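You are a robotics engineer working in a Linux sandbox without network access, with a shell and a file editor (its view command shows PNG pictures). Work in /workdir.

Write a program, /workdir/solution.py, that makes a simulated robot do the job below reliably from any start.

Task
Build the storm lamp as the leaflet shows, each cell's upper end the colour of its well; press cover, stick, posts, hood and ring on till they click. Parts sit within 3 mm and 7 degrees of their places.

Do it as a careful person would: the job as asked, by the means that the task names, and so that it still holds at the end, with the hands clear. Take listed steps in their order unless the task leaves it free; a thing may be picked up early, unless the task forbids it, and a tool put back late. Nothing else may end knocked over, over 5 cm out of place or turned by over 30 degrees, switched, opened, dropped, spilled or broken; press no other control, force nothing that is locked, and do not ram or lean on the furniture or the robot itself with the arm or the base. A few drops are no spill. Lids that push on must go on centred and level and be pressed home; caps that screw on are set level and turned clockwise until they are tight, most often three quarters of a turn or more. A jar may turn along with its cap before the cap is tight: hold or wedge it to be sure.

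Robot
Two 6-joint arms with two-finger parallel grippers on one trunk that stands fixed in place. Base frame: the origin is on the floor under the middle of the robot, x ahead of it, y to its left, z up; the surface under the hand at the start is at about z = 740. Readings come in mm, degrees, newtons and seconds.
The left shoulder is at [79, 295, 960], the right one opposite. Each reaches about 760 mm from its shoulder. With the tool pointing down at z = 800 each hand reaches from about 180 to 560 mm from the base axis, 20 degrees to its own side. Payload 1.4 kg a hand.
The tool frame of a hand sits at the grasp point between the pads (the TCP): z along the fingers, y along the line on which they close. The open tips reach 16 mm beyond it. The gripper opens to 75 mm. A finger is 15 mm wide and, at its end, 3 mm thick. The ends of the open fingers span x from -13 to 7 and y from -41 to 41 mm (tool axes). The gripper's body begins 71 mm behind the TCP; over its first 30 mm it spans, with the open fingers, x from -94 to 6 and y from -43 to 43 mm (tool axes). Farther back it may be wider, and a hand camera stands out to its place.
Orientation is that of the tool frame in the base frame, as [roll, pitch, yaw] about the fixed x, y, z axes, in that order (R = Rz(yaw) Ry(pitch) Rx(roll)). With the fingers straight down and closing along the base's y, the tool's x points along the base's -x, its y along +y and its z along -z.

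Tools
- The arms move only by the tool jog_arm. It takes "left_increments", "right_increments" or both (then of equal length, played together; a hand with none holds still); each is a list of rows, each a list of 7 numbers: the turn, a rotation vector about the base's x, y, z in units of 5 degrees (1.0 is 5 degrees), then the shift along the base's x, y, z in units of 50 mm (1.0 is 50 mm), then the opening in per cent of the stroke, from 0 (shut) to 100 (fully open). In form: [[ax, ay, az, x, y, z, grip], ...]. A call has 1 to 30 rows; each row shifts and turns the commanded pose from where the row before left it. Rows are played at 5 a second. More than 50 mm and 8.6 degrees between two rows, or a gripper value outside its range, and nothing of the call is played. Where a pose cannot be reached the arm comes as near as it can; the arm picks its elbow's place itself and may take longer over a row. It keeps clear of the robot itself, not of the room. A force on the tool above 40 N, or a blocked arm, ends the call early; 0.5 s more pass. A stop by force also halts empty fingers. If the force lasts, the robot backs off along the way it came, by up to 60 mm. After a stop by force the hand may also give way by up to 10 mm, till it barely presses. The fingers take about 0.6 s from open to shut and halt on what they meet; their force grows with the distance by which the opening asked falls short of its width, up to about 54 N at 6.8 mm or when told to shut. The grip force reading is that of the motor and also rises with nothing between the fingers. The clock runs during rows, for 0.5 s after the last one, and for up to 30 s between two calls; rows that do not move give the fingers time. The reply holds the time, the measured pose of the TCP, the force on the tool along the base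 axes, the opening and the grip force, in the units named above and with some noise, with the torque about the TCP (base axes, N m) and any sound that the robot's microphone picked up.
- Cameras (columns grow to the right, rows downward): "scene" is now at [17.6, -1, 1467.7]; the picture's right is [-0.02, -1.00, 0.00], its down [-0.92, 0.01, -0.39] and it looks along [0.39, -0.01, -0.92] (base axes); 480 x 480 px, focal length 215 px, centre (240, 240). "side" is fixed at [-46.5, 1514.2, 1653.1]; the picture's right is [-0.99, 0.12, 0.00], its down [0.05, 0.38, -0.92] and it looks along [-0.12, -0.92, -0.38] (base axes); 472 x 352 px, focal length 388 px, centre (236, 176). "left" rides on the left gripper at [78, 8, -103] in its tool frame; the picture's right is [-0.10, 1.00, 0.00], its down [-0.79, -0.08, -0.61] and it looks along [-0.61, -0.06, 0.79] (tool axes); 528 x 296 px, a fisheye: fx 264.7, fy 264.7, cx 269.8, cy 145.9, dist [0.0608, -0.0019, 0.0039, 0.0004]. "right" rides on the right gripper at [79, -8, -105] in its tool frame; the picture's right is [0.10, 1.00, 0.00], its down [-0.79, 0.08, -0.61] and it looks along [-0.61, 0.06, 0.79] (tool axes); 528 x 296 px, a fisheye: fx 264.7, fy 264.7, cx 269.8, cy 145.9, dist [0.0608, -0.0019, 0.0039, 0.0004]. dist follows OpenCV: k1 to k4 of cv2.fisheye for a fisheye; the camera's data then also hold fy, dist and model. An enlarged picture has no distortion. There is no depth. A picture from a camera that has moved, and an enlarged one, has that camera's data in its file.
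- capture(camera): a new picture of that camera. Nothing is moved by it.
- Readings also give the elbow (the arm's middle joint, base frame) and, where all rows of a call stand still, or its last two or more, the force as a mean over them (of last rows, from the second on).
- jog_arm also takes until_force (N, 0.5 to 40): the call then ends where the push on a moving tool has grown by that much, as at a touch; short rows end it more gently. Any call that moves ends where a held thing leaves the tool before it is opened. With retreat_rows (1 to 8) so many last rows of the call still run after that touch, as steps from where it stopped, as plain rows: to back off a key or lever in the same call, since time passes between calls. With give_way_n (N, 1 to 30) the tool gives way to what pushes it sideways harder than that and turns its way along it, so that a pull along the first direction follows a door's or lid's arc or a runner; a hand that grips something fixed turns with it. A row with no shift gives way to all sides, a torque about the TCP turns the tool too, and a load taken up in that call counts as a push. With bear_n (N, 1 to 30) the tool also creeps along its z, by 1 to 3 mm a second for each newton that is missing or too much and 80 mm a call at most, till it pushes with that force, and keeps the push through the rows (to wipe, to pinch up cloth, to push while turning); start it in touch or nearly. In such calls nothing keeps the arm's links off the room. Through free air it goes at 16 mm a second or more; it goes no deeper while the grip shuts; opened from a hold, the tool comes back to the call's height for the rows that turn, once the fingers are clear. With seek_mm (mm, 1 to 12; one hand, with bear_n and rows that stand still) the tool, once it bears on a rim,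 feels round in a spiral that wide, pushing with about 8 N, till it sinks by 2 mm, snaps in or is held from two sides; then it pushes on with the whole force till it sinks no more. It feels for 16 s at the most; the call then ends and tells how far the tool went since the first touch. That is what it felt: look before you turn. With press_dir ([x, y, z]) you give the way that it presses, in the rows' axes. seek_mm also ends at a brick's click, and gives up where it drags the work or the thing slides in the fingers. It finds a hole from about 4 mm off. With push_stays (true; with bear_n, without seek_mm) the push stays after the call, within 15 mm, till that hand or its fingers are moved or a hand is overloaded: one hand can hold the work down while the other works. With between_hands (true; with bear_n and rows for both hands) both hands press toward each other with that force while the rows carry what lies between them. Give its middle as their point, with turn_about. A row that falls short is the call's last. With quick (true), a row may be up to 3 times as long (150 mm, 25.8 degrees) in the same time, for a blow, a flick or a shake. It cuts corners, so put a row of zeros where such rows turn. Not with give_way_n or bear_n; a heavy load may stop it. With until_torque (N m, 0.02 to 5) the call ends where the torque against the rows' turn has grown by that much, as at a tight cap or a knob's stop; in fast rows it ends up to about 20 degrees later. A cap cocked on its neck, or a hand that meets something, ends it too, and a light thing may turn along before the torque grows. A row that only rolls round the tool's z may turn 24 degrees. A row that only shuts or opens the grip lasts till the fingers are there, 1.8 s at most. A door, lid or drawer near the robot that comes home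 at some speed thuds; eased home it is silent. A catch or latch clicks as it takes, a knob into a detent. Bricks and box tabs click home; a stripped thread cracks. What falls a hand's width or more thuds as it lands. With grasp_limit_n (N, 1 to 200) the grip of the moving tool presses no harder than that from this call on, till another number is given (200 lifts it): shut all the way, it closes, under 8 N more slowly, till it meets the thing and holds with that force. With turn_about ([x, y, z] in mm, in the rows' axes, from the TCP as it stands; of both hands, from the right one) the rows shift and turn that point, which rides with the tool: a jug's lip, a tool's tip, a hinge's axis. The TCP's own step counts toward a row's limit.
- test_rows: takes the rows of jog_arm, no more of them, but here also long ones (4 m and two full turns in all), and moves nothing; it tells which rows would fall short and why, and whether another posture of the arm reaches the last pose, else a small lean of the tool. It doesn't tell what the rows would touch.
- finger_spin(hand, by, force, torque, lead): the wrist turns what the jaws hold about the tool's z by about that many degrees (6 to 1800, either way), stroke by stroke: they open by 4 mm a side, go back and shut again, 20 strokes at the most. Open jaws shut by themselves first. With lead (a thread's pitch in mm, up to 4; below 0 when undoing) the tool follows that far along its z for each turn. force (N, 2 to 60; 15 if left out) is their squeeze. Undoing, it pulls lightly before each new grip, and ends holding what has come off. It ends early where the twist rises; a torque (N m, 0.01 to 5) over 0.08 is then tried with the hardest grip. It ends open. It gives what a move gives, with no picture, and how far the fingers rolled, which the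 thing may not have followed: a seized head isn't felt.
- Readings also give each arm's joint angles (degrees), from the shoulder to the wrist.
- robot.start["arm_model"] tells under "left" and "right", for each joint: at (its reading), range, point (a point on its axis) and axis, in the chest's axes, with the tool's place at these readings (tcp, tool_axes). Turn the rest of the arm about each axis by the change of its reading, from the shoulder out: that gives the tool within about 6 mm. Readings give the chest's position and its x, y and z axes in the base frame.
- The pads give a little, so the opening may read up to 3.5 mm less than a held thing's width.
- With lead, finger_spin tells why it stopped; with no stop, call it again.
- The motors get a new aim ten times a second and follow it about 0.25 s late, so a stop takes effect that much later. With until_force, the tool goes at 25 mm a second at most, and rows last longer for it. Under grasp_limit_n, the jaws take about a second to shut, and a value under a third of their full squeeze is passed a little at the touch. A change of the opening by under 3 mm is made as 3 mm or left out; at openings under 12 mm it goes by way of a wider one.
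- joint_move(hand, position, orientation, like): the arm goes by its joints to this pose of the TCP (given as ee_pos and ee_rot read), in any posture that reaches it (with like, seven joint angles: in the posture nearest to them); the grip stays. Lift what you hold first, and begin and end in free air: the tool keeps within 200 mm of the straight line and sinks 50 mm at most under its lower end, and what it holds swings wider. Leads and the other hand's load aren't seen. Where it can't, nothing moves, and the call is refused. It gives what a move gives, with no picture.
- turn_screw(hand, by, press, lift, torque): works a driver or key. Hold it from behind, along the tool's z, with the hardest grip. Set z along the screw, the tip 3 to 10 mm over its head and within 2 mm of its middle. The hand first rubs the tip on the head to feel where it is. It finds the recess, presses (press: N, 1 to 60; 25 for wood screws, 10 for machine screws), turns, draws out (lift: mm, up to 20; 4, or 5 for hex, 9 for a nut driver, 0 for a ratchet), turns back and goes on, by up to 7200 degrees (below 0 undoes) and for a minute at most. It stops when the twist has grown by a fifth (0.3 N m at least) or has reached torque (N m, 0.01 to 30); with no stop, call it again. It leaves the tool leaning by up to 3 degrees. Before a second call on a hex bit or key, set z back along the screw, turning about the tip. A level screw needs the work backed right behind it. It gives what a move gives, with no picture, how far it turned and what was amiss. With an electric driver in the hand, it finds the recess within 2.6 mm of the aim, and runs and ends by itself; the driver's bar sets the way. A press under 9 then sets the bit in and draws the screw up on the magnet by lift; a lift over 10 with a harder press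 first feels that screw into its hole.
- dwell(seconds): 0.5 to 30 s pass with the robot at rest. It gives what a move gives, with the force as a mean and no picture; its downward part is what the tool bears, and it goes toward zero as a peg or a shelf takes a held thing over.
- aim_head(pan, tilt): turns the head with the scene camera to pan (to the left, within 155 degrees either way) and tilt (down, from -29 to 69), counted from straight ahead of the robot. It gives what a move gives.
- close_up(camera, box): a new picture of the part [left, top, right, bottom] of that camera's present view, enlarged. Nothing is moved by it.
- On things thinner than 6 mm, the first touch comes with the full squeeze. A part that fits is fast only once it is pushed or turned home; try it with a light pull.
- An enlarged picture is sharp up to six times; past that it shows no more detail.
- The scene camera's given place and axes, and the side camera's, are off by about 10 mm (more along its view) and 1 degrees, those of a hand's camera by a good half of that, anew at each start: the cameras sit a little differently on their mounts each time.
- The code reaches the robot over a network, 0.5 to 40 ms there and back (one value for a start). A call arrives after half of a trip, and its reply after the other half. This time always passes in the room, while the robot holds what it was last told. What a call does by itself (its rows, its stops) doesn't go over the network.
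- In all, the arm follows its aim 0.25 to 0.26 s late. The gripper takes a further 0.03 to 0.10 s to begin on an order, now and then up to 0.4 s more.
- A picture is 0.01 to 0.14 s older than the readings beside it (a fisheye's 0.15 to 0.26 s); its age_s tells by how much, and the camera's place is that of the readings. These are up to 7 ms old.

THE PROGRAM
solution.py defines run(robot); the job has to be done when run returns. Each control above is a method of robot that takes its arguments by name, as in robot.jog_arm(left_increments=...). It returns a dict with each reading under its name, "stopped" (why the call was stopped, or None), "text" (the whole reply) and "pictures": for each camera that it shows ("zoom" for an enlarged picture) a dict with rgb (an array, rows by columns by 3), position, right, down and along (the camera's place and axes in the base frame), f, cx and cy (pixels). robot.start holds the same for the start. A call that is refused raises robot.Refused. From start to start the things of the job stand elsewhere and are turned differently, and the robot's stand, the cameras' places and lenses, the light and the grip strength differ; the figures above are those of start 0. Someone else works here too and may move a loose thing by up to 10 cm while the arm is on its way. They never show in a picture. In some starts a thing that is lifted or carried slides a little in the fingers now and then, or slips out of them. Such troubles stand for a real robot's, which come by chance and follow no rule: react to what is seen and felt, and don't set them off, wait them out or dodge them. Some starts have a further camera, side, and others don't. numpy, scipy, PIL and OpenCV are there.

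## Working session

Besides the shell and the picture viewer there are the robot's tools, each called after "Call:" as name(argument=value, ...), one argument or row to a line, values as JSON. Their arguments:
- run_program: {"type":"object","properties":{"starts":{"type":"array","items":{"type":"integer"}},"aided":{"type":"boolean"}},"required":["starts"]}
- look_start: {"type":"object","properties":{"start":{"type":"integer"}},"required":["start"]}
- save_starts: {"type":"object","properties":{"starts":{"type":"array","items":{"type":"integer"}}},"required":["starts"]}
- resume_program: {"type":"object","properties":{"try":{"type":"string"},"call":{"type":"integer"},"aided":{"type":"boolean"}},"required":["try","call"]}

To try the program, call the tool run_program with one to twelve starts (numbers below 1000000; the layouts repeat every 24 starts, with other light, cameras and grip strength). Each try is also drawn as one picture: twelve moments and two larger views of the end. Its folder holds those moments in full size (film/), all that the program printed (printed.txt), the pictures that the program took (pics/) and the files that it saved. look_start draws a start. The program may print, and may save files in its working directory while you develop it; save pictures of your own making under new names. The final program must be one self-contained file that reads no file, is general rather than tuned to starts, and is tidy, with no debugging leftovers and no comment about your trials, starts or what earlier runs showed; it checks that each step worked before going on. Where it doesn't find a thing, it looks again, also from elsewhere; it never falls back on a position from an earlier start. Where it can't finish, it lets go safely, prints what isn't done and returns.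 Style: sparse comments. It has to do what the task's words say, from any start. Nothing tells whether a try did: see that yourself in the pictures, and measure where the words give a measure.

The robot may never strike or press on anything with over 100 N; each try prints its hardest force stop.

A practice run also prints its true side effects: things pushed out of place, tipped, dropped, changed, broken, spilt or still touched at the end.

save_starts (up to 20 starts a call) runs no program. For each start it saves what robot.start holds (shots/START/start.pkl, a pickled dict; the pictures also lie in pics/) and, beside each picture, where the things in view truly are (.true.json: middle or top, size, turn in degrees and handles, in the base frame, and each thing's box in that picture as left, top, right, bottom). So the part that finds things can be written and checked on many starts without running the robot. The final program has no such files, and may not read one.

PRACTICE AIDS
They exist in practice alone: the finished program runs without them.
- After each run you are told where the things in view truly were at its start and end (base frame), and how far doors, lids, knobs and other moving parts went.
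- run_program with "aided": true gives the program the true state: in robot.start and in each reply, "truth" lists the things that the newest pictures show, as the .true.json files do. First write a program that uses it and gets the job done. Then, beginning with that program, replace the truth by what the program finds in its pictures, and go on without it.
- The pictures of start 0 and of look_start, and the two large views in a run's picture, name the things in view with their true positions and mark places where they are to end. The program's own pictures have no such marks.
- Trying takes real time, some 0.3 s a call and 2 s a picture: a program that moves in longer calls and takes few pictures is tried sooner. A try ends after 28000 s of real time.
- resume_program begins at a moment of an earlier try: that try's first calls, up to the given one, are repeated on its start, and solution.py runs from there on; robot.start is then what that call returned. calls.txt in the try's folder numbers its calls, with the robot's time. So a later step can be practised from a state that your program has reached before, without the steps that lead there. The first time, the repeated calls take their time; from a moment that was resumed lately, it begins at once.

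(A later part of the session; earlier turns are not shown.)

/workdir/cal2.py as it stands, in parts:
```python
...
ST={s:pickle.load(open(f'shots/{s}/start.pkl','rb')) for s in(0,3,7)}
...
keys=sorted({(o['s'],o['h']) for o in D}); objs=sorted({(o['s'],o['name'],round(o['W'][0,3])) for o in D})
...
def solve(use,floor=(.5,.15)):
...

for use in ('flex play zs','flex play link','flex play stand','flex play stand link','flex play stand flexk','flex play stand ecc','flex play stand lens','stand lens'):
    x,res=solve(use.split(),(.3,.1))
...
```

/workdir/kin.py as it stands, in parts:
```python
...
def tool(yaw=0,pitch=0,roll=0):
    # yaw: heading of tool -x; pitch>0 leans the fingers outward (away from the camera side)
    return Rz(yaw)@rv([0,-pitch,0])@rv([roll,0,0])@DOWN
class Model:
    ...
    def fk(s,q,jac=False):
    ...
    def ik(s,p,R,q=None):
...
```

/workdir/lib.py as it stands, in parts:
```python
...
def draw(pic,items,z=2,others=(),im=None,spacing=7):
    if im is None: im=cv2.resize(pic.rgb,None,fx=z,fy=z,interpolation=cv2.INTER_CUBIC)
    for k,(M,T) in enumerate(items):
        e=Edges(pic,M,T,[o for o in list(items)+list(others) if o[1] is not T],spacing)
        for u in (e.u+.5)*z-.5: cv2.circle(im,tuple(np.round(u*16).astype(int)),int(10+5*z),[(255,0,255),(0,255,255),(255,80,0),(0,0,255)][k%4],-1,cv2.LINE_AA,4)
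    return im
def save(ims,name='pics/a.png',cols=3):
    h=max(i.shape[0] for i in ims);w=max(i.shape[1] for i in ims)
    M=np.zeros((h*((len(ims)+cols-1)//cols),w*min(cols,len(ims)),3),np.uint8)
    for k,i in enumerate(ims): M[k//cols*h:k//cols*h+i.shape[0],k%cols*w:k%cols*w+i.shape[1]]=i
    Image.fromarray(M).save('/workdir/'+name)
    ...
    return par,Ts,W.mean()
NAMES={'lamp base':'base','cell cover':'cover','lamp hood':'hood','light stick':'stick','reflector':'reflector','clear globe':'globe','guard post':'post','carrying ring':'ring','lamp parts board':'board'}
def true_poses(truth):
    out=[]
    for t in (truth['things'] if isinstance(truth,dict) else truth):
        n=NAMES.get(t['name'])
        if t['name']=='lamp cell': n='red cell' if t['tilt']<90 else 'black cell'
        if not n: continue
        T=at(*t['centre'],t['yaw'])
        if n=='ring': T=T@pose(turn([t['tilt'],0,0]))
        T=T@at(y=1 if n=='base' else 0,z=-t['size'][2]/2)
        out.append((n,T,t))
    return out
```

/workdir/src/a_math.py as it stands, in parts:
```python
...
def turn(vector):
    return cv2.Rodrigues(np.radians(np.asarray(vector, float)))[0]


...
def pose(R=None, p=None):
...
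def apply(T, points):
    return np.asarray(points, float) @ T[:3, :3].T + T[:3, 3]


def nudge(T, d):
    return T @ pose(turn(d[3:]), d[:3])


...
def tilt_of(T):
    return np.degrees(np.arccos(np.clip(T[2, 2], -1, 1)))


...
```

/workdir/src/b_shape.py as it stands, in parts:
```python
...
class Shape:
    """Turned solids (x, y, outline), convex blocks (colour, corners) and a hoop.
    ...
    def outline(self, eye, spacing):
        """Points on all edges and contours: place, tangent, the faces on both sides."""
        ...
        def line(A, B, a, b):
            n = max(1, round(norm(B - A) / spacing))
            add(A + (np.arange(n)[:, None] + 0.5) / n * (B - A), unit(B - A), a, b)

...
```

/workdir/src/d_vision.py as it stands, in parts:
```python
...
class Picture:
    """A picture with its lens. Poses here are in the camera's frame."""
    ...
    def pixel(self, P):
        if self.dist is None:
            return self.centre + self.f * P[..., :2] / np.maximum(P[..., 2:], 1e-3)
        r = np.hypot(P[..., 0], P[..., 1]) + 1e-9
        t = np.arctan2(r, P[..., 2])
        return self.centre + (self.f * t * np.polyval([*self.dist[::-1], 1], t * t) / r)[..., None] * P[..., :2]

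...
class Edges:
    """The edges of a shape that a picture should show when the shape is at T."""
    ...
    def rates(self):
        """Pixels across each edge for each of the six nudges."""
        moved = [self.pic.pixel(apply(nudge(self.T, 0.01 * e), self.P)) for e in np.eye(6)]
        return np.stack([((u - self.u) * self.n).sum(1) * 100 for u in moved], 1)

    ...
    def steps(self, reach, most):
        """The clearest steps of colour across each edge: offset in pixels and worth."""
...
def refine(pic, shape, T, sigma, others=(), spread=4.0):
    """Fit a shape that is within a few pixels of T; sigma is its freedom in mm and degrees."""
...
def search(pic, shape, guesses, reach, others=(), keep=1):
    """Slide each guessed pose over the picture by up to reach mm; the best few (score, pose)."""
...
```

View /workdir/pics/a.png

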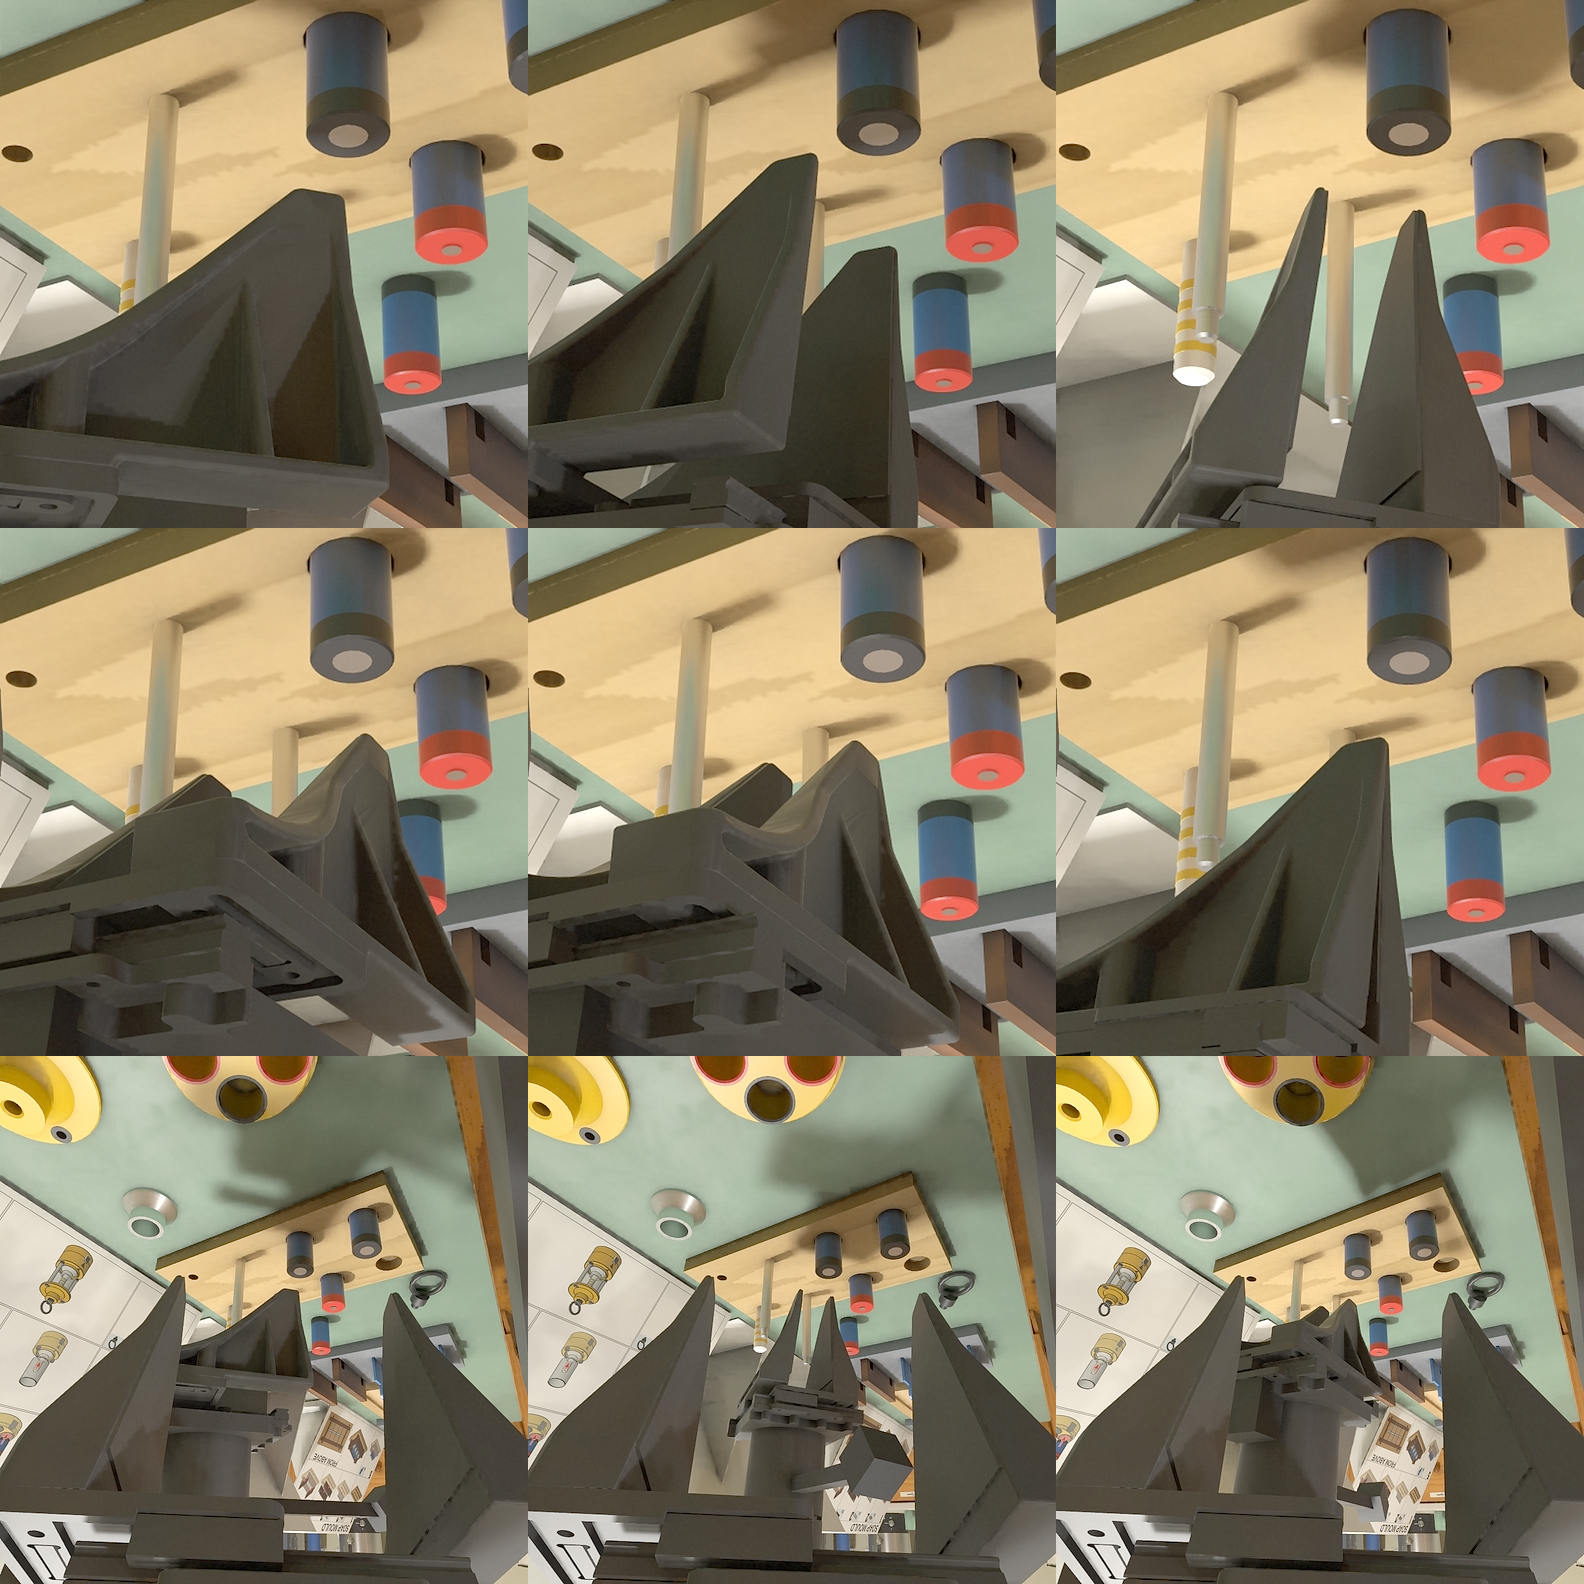

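```bash
cd /workdir; cat > f2.py <<'E'
from lib import *
def fingers(p,w):
    B=[]
    sec=[(16,6,p['x0'],p['t0']),(p['z1'],6+p['n1'],p['x1'],p['t1']),(-42,6+p['n2'],p['x2'],p['t2'])]
    for s in(1,-1):
        for a,b in zip(sec,sec[1:]):
            B.append(('K',[c for z,xn,xf,t in(a,b) for c in box((xn,xf),(s*(w/2+p['g']),s*(w/2+p['g']+t)),(z,))]))
    return Shape([],B)
def toolT(r,h): return pose(Rotation.from_euler('xyz',r[h+'_ee_rot'],degrees=True).as_matrix(),r[h+'_ee_pos'])
def scaled(T,s): return pose(T[:3,:3],T[:3,3]*s)
P0=dict(x0=-4,t0=2.5,z1=-10,n1=0.,x1=-22,t1=8,n2=0.,x2=-52,t2=24,g=0.)
def multi(par,free,views,Ls=(4,3,2.5,2,1.5,1.2,1,1)):
    par=dict(par); Ts=[v[1] for v in views]; N=len(free)+6*len(views)
    from scipy.spatial import cKDTree
    for L in Ls:
        Js=[];Os=[];Ws=[]
        for i,(pic,_,w) in enumerate(views):
            T=Ts[i]; e=Edges(pic,fingers(par,w),T,(),4); eye=inv(T)[:3,3]
            J=np.zeros((len(e.u),N)); J[:,len(free)+6*i:][:,:6]=e.rates()
            for j,k in enumerate(free):
                P2=fingers({**par,k:par[k]+1e-3},w).outline(eye,4*e.mm)[0]; d,ix=cKDTree(P2).query(e.P)
                J[d<.01,j]=(((pic.pixel(apply(T,P2[ix]))-e.u)*e.n).sum(1)*1e3)[d<.01]
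            o,wt=e.steps(int(3*L+2),4); Js.append(J);Os.append(o);Ws.append(wt*np.abs(e.contour)[:,None]+.2*wt)
        J=np.vstack(Js);o=np.vstack(Os);w=np.vstack(Ws);d=np.zeros(N)
        st=np.r_[np.full(len(free),.5),np.tile([.02,.02,.02,2,2,2],len(views))]
        c=np.r_[np.zeros(len(free)),np.concatenate([gap(T,v[1])*(v[0].own) for T,v in zip(Ts,views)])]
        for _ in range(8):
            pull=w*np.exp(-.5*((o-(J@d)[:,None])/L)**2); aim=o[np.arange(len(o)),pull.argmax(1)]; W=pull.max(1)
            d=np.linalg.solve(J.T@(W[:,None]*J)+np.diag(st),J.T@(W*aim)+st*c*np.r_[np.zeros(len(free)),np.tile([0,0,0,1,1,1],len(views))])
        for j,k in enumerate(free): par[k]+=d[j]
        Ts=[nudge(T,d[len(free)+6*i:][:6]) for i,T in enumerate(Ts)]
    return par,Ts,W.mean()
if __name__=='__main__':
    V=[]; log=pickle.load(open('runs/015_start3/log.pkl','rb'))
    for l in log:
        if l[2]=='zoom' and l[0] in('L','own'):
            pic=Picture(l[3]); pic.own=l[0]=='own'; w=l[4]['left_width']; M=fingers(P0,w); T=inv(pic.read)@toolT(l[4],'left')
            c=search(pic,M,[scaled(T,k) for k in(.94,.97,1,1.03,1.06)],15 if pic.own else 40); s=refine(pic,M,c[0][1],(5,5,5)+((.6,)*3 if pic.own else (3,3,3)),spread=8); V.append((pic,s.T if not pic.own else pose(T[:3,:3],s.T[:3,3]),w))
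    par,Ts,q=multi(P0,list(P0),V); print({k:round(float(v),2) for k,v in par.items()},q)
    for v,T in zip(V,Ts): v[0].rgb=(255*(v[0].rgb/255)**.6).astype(np.uint8)
    save([draw(v[0],[(fingers(par,v[2]),T)],.75) for v,T in zip(V,Ts)],cols=4)
E
python3 f2.py
```

```text
{'x0': -4.2, 't0': 3.02, 'z1': -8.32, 'n1': -0.8, 'x1': -24.28, 't1': 7.77, 'n2': -1.74, 'x2': -49.88, 't2': 22.5, 'g': -0.7} 0.19386552521995204
```

View /workdir/pics/a.png

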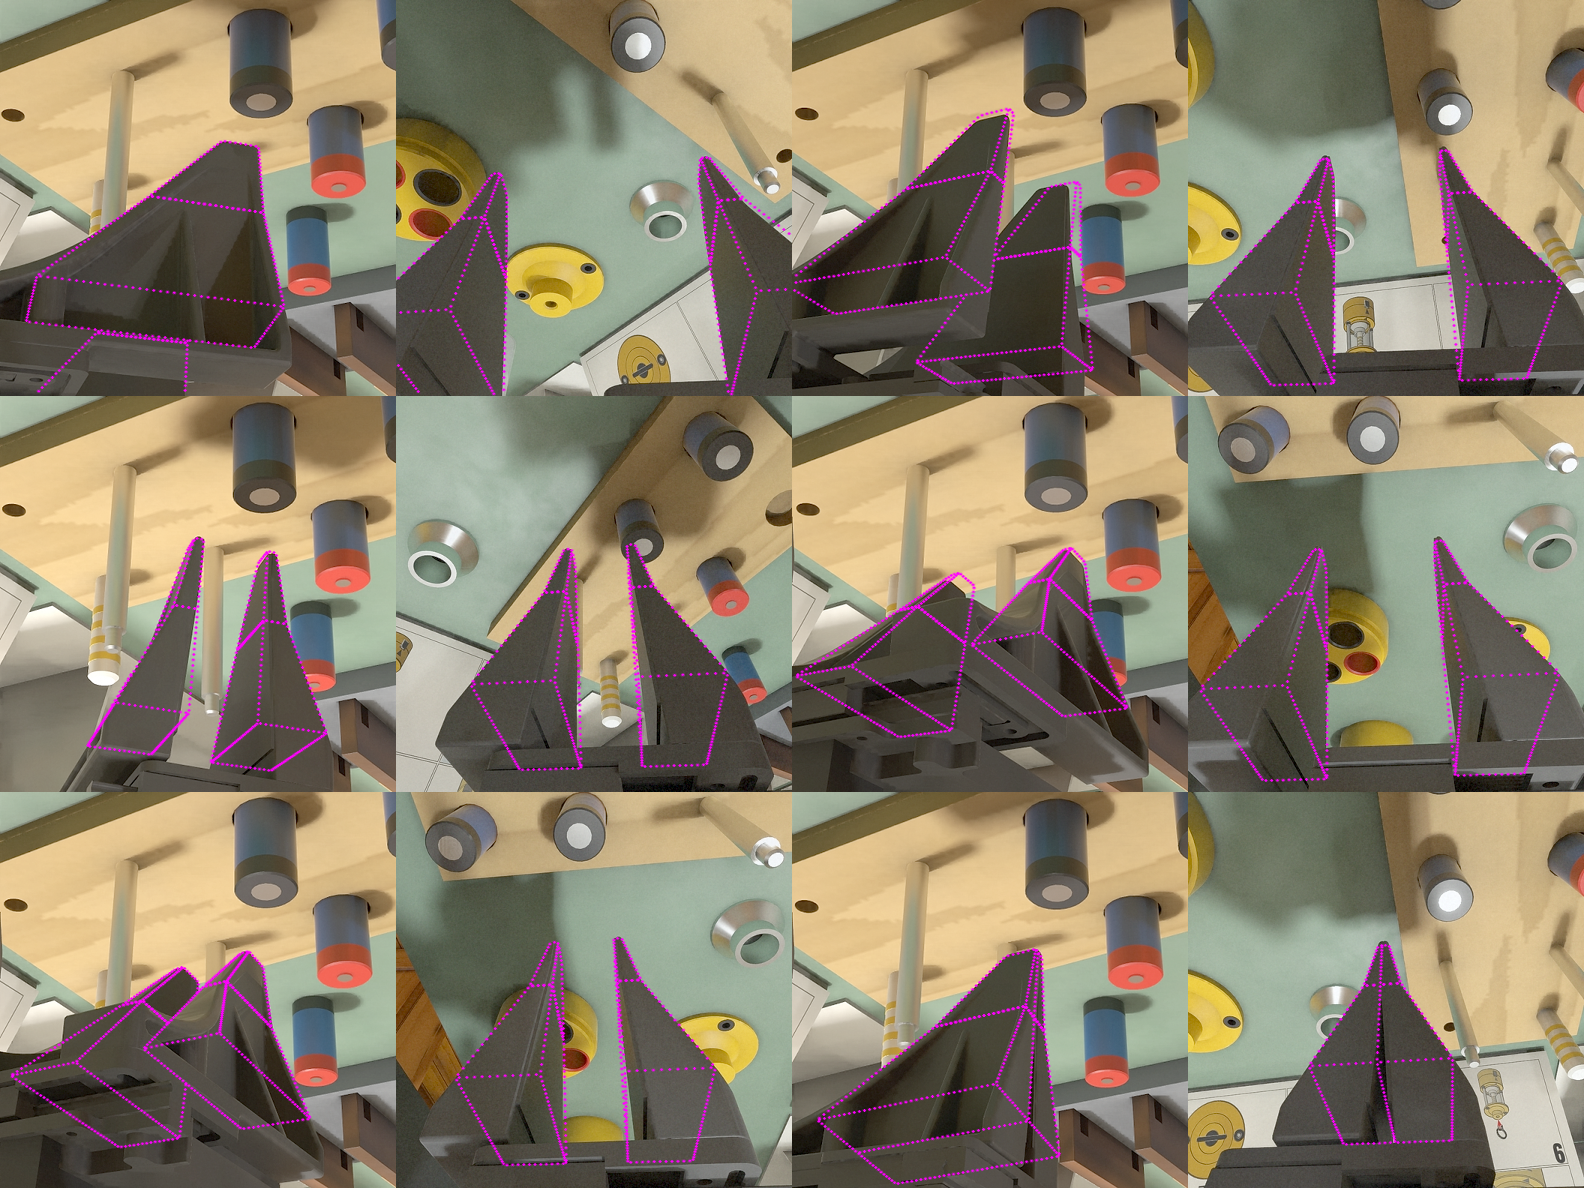

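```bash
cd /workdir; python3 - <<'E'
s=open('f2.py').read()
s=s.replace("(s*(w/2+p['g']),s*(w/2+p['g']+t))","(s*(w/2+p['g']+p['s']*(16-z)/50),s*(w/2+p['g']+t))").replace("g=0.)","g=-.5,s=2.)").replace("+.2*wt","").replace("z1=-10","z1=-8").replace("x1=-22","x1=-23")
s=s.replace("    par,Ts,q=multi(P0","""    for st in(0,7,3):
      for l in [l for l in pickle.load(open(f'runs/013_start{st}/log.pkl','rb')) if l[2]=='wide'][1::9]:
        pic=Picture(l[3]); pic.own=True; h=l[1]; w=l[4][h+'_width']; M=fingers(P0,w); T=inv(pic.read)@toolT(l[4],h)
        c=search(pic,M,[scaled(T,k) for k in(.91,.94,.97,1,1.03,1.06,1.09)],15); s=refine(pic,M,c[0][1],(5,5,5,.6,.6,.6),spread=3); V.append((pic,pose(T[:3,:3],s.T[:3,3]),w)); pic.tag=(st,h,T)
    par,Ts,q=multi(P0""")
s=s.replace("    for v,T in zip(V,Ts): v[0].rgb","    for v,T in list(zip(V,Ts))[12:]: print(v[0].tag[:2],v[2],gap(inv(v[0].tag[2]),inv(T)))\n    for v,T in zip(V,Ts): v[0].rgb").replace("for v,T in zip(V,Ts)],cols=4","for v,T in list(zip(V,Ts))[:8]],cols=4")
open('f2.py','w').write(s)
E
python3 f2.py
```

```text
{'x0': -4.69, 't0': 3.1, 'z1': -6.26, 'n1': -0.45, 'x1': -25.35, 't1': 7.09, 'n2': -1.69, 'x2': -54.29, 't2': 23.56, 'g': -0.96, 's': 2.21} 0.1860485043131189
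(0, 'right') 53.0 [-1.57 -2.82  5.79 -0.53 -0.    0.11]
(0, 'right') 52.8 [-3.42 -2.62  5.7  -0.56  0.48  0.05]
(0, 'right') 52.5 [-3.69 -3.37  6.06 -0.63  0.45 -0.  ]
(0, 'right') 53.0 [-3.94 -2.63  5.52 -0.46  0.71 -0.06]
(0, 'left') 74.9 [ -0.6   -1.76 -11.21  -0.47  -0.25  -0.61]
(0, 'left') 74.6 [ -0.21  -2.36 -11.81  -0.57  -0.34  -0.56]
(0, 'left') 74.9 [ -0.73  -4.27 -13.09  -1.21  -0.37  -0.55]
(0, 'left') 74.9 [ -7.3  -12.94   6.93  -0.42   0.48   0.13]
(7, 'right') 53.0 [-6.4  -3.12  2.64 -0.62 -0.19 -0.85]
(7, 'right') 53.0 [-7.7  -3.64  2.84 -0.92  0.18 -0.74]
(7, 'right') 52.5 [-6.69 -3.08  3.78 -0.74  0.19 -0.84]
(7, 'right') 53.0 [-6.62 -3.15  3.12 -0.67  0.23 -0.8 ]
(7, 'left') 75.0 [ 0.8  -2.98  0.11 -0.14  0.03  0.18]
(7, 'left') 75.0 [ 1.96 -0.25  0.67  0.32 -0.45  0.24]
(7, 'left') 75.0 [ 1.1  -0.83  1.28  0.17 -0.24  0.38]
(7, 'left') 75.0 [ 0.72 -0.45  0.97  0.31 -0.09  0.02]
(3, 'right') 52.8 [ -3.37 -10.64   0.04  -0.75  -0.09   0.1 ]
(3, 'right') 52.4 [ -3.27 -10.72   0.26  -0.77  -0.01   0.07]
(3, 'right') 52.8 [ -4.02 -11.48  -0.34  -0.75   0.33   0.08]
(3, 'right') 52.4 [ -3.44 -12.6   -1.03  -1.53   0.05   0.08]
(3, 'left') 74.5 [ 1.39 -8.    8.99 -0.11 -0.62 -0.34]
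(3, 'left') 74.5 [ 3.03 -8.73  8.19 -0.25 -0.52 -0.48]
(3, 'left') 74.9 [ 0.88 -8.28  8.99 -0.1  -0.52 -0.4 ]
(3, 'left') 74.9 [ 1.01 -8.26  8.93 -0.21 -0.47 -0.27]
```

View /workdir/pics/a.png

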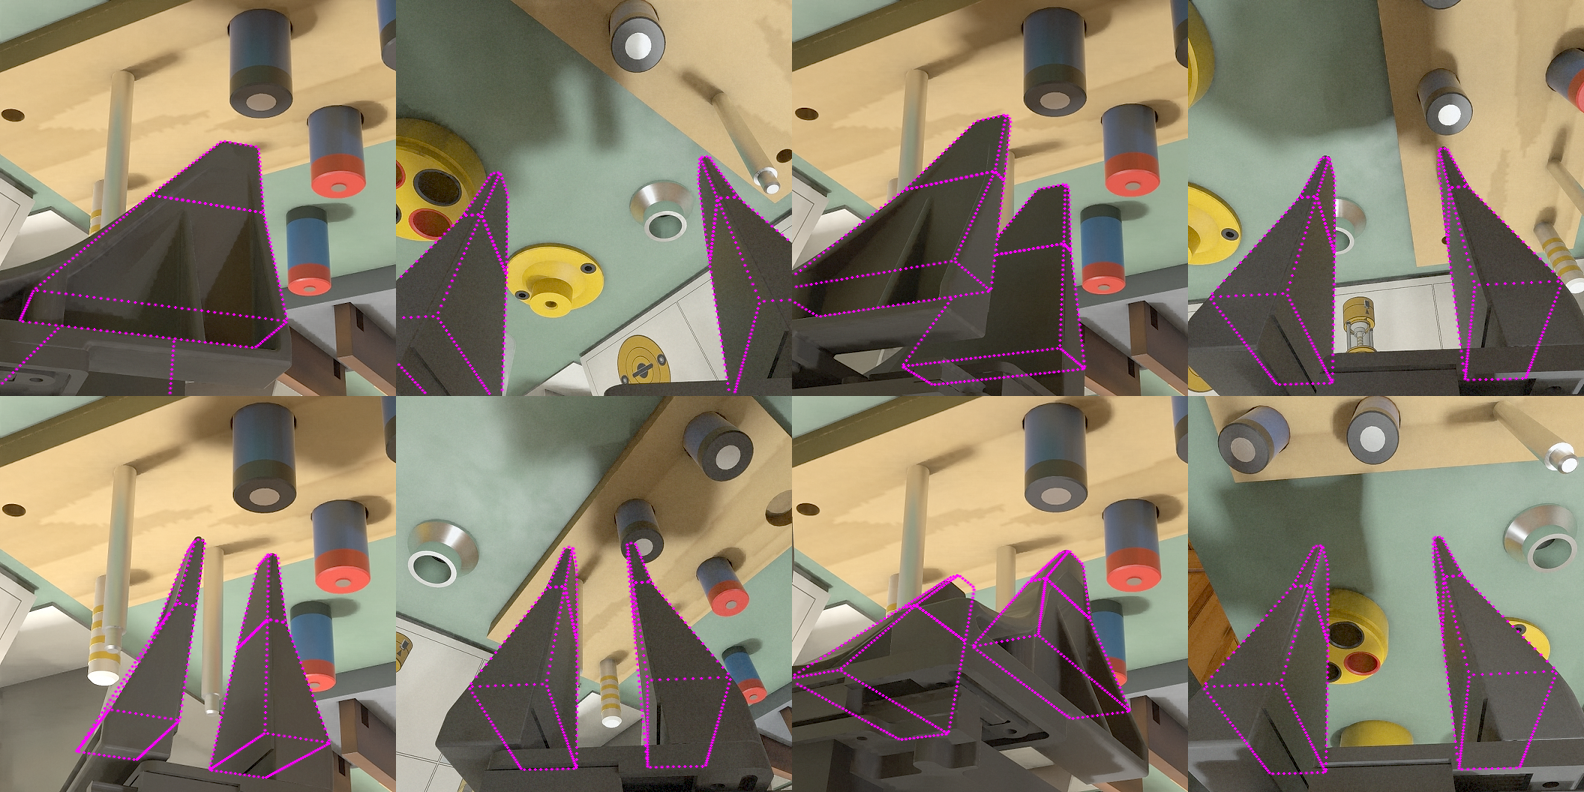

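```bash
cd /workdir; python3 - <<'E'
s=open('cal2.py').read(); s=s[:s.index("for use in (")]
exec(s)
x,res=solve('flex play stand lens'.split(),(.3,.1))
k=(0,'right'); m=Model(ST[0],'right')
log=pickle.load(open('runs/012_start0/log.pkl','rb'))
from kin import tool
q,_=m.ik(np.array([306.3,-412.0,755.6]),tool(0)@turn([0,0,0]),np.array([-20,40,60,60,90,-20.]))
o=min([o for o in D if (o['s'],o['h'])==k],key=lambda o:abs(o['q'][1:4]-q[1:4]).sum())
p,R,J,P=m.fk(q,True); A=J[3:].T
pts=[(P[1]+P[2])/2,(P[2]+P[3])/2,P[4],p+R@[-30,0,-100]]; mass=[1.2,1,.7,.8]; own=[1,2,3,5]
tau=np.array([sum(ms*np.cross(x_-P[j],[0,0,-9.81])@A[j]/1000 for x_,ms,k_ in zip(pts,mass,own) if k_>=j) for j in range(6)])
dq=np.array([x['off',k,j]+(x['flex',j]*tau[j] if j else 0)+x['play',j]*[-1,1,1,-1,-1,-1][j] for j in range(6)])
p,R=m.fk(q+dq); S=at(60,-300,920); T=S@nudge(np.eye(4),[x['stand',k,j] for j in range(6)])@inv(S)@pose(R,p)
print(q,tau,T[:3,3],tilt_of(T))
# friction against load
for j in range(6):
    L=np.array([o['lag'][j] for o in D]); t=np.array([o['tau'][j] for o in D]); sg=np.sign(L); ok=np.abs(L)>.1
    X=np.c_[np.ones(len(L)),t,sg,sg*np.abs(t)]; b=np.linalg.lstsq(X[ok],L[ok],rcond=None)[0]; print(j,b,(L-X@b)[ok].std().round(2),[np.abs(L[[(o['s'],o['h'])==k for o in D]]).mean().round(2) for k in keys])
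E
```

```text
sd [0.14 0.14 0.23 0.14 0.14 0.15] tau [ 0.    7.94  5.37  0.65  0.   -0.  ] [0.   2.76 0.37 0.39 0.13 0.03]
['flex', 'play', 'stand', 'lens'] median chi 4.2 mad [0.44 0.51 0.32 0.16 0.14 0.08]
[-21.09  29.47 124.57  25.95  90.   -21.1 ] [ 0.    7.28  3.33  0.17 -0.04  0.  ] [ 309.57 -406.96  754.36] 178.3296678031126
0 [0.01 0.   0.39 0.  ] 0.17 [np.float64(0.34), np.float64(0.42), np.float64(0.23), np.float64(0.47), np.float64(0.34), np.float64(0.38)]
1 [-0.07 -0.01  0.3   0.12] 0.25 [np.float64(1.3), np.float64(1.05), np.float64(1.49), np.float64(1.06), np.float64(1.51), np.float64(1.05)]
2 [-0.49  0.05  0.99  0.01] 0.31 [np.float64(1.19), np.float64(1.03), np.float64(0.87), np.float64(1.02), np.float64(1.0), np.float64(1.09)]
3 [ 0.12 -0.23  0.56  0.31] 0.26 [np.float64(0.76), np.float64(0.67), np.float64(0.95), np.float64(0.66), np.float64(1.01), np.float64(0.79)]
4 [ 0.02 -0.97  0.68  0.2 ] 0.2 [np.float64(0.62), np.float64(0.74), np.float64(0.7), np.float64(0.81), np.float64(0.75), np.float64(0.86)]
5 [ 0.02 -0.34  0.73  0.2 ] 0.18 [np.float64(0.7), np.float64(0.68), np.float64(0.89), np.float64(0.8), np.float64(0.73), np.float64(0.63)]
```

```bash
cd /workdir; cat > f3.py <<'E'
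s=open('cal2.py').read(); exec(s[:s.index("for use in (")])
x,res=solve('flex play stand lens'.split(),(.3,.1))
from scipy.spatial import cKDTree
from f2 import toolT
def fingers(p,w):
    B=[]; h=w/2*p['k']+p['g']
    sec=[(p['z0'],p['n0'],p['x0'],p['t0']),(p['z1'],p['n1'],p['x1'],p['t1']),(-42,p['n2'],p['x2'],p['t2'])]
    for s in(1,-1):
        for a,b in zip(sec,sec[1:]):
            B.append(('K',[c for z,xn,xf,t in(a,b) for c in box((xn,xf),(s*(h+p['s']*(16-z)/50),s*(h+t)),(z,))]))
    return Shape([],B)
par={'x0':-4.69,'t0':3.1,'z0':13.,'z1':-9.,'n0':6.5,'n1':6.,'x1':-25.35,'t1':7.09,'n2':4.5,'x2':-54.29,'t2':23.56,'g':-.96,'s':2.21,'k':1.}
V=[]
for st in(0,3,7):
    for l in [l for l in pickle.load(open(f'runs/013_start{st}/log.pkl','rb')) if l[2]=='wide'][1::2]:
        h=l[1]; pic=Picture(l[3]); T=inv(nudge(inv(toolT(l[4],h))@pic.read,[x['mount',(st,h),j] for j in range(6)]))
        V.append([pic,T,l[4][h+'_width'],keys.index((st,h))])
free=list(par); p0=dict(par); N=len(free)+36; tot=np.zeros(N)
for L in (3,2,1.5,1,1,.8,.8):
    Js=[];Os=[];Ws=[]; cache={}
    for pic,T,w,i in V:
        w=round(w*2)/2
        if w not in cache: cache[w]=[fingers(par,w)]+[fingers({**par,k:par[k]+1e-4},w) for k in free]
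        e=Edges(pic,cache[w][0],T,(),5); eye=inv(T)[:3,3]
        J=np.zeros((len(e.u),N)); J[:,len(free)+6*i:][:,:6]=e.rates()
        for j,M in enumerate(cache[w][1:]):
            P2=M.outline(eye,5*e.mm)[0]; d,ix=cKDTree(P2).query(e.P); J[d<.02,j]=(((pic.pixel(apply(T,P2[ix]))-e.u)*e.n).sum(1)*1e4)[d<.02]
        o,wt=e.steps(int(3*L+2),4); Js.append(J);Os.append(o);Ws.append(wt*np.abs(e.contour)[:,None]*(e.P[:,2]>-41.5)[:,None])
    J=np.vstack(Js);o=np.vstack(Os);w=np.vstack(Ws);d=np.zeros(N)
    st=np.r_[np.full(len(free),.3),np.tile([2,2,2,25,25,25],6)]; st[free.index('x0')]=20
    for _ in range(10):
        pull=w*np.exp(-.5*((o-(J@d)[:,None])/L)**2); aim=o[np.arange(len(o)),pull.argmax(1)]; W=pull.max(1)/5
        d=np.linalg.solve(J.T@(W[:,None]*J)+np.diag(st),J.T@(W*aim)-st*tot)
    tot+=d
    for j,k in enumerate(free): par[k]+=d[j]
    for v in V: v[1]=nudge(v[1],d[len(free)+6*v[3]:][:6])
print({k:round(float(v),2) for k,v in par.items()},W.mean()*5); print(tot[len(free):].reshape(6,6))
ims=[]
for v in V[1::13][:8]:
    v[0].rgb=(255*(v[0].rgb/255)**.6).astype(np.uint8); ims.append(draw(v[0],[(fingers(par,v[2]),v[1])],2,spacing=5)[200:520,340:730])
save(ims,cols=4)
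E
python3 f3.py
```

```text
sd [0.14 0.14 0.23 0.14 0.14 0.15] tau [ 0.    7.94  5.37  0.65  0.   -0.  ] [0.   2.76 0.37 0.39 0.13 0.03]
['flex', 'play', 'stand', 'lens'] median chi 4.2 mad [0.44 0.51 0.32 0.16 0.14 0.08]
{'x0': -4.7, 't0': 2.98, 'z0': 13.76, 'z1': -5.04, 'n0': 7.03, 'n1': 4.33, 'x1': -24.41, 't1': 7.31, 'n2': 5.95, 'x2': -55.42, 't2': 20.53, 'g': -0.38, 's': 2.53, 'k': 1.0} 0.1334426118886208
[[ 0.28 -0.39  0.94 -0.19  0.03  0.07]
 [ 0.04 -0.02 -1.07  0.03 -0.04 -0.19]
 [ 0.17  0.84  0.1  -0.16  0.02  0.07]
 [-0.41  0.21  0.25  0.14  0.04 -0.06]
 [ 0.27  0.69  0.17  0.07 -0.03 -0.12]
 [-0.39 -0.09  0.34 -0.04  0.06  0.22]]
```

View /workdir/pics/a.png

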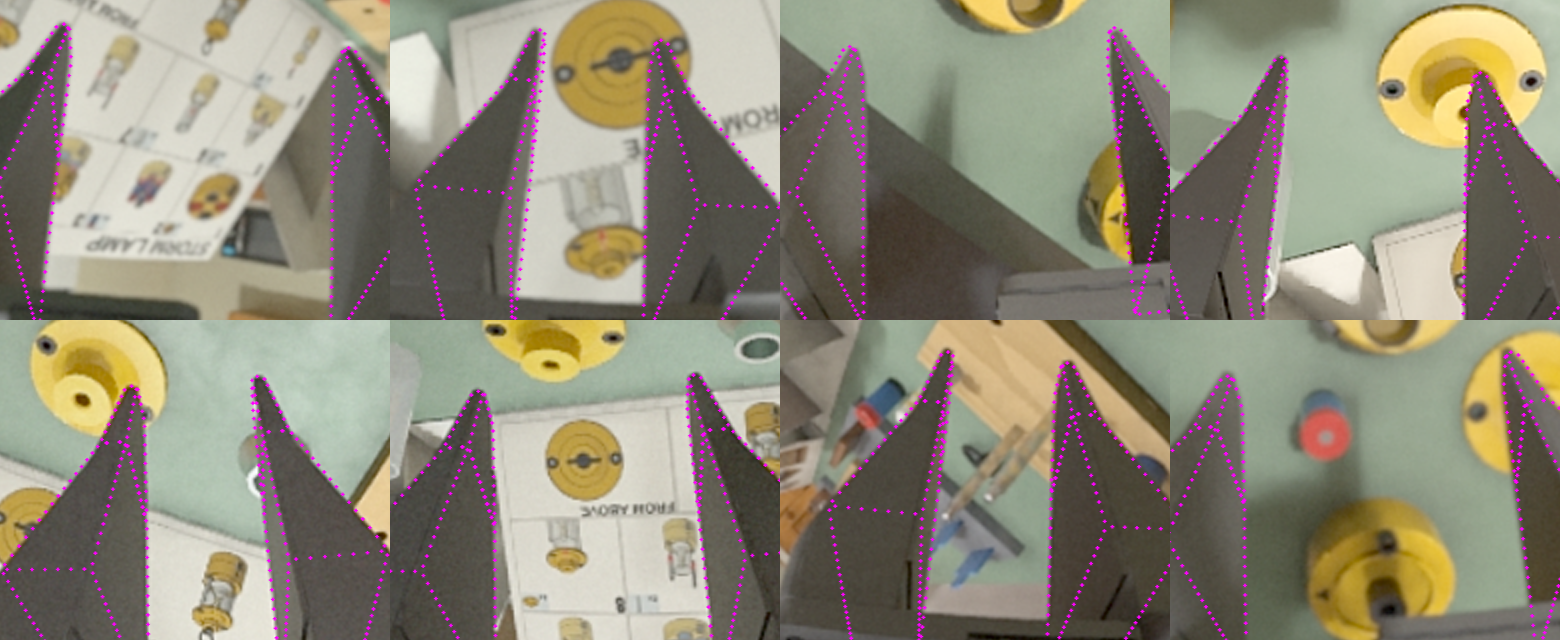

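```bash
cd /workdir
cat > lay.py <<'E'
from lib import *
import json
def layout(s):
    T={}
    for f in glob.glob(f'/workdir/shots/{s}/pics/*.true.json'):
        for t in json.load(open(f))['things']: T[t['name'],tuple(t['centre'])]=t
    return list(T.values())
if __name__=='__main__':
    ims=[]; k=.37
    for s in range(24):
        im=np.full((215,395,3),255,np.uint8); f=lambda x,y:(int(197-y*k),int(215-(x-120)*k))
        for sg in(1,-1): cv2.circle(im,f(60,sg*300),int(450*k),(200,200,255),1)
        for t in layout(s):
            c=t['centre']; n=t['name']
            if n in NAMES and 'board' not in n and 'ring' not in n or n=='lamp cell':
                cv2.circle(im,f(*c[:2]),int(t['size'][0]/2*k),{'lamp base':(255,0,0),'cell cover':(220,160,0),'lamp hood':(160,160,0),'lamp cell':(0,0,255)}.get(n,(90,90,90)),-1 if n=='lamp base' else 2)
            else:
                P=apply(at(*c,t['yaw']),np.array([[1,1,0],[1,-1,0],[-1,-1,0],[-1,1,0]])*np.array(t['size'])[[0,2 if 'ring' in n else 1,1]]/2)
                cv2.polylines(im,[np.array([f(*p[:2]) for p in P])],True,(0,150,0) if 'leaflet' in n else (0,0,0))
        cv2.putText(im,str(s),(5,205),0,.6,(0,0,0)); cv2.line(im,f(300,0),f(400,0),(255,0,255)); im[0]=0; im[:,0]=0; ims.append(im)
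    save(ims,cols=4)
E
python3 lay.py
```

```text
(no output)
```

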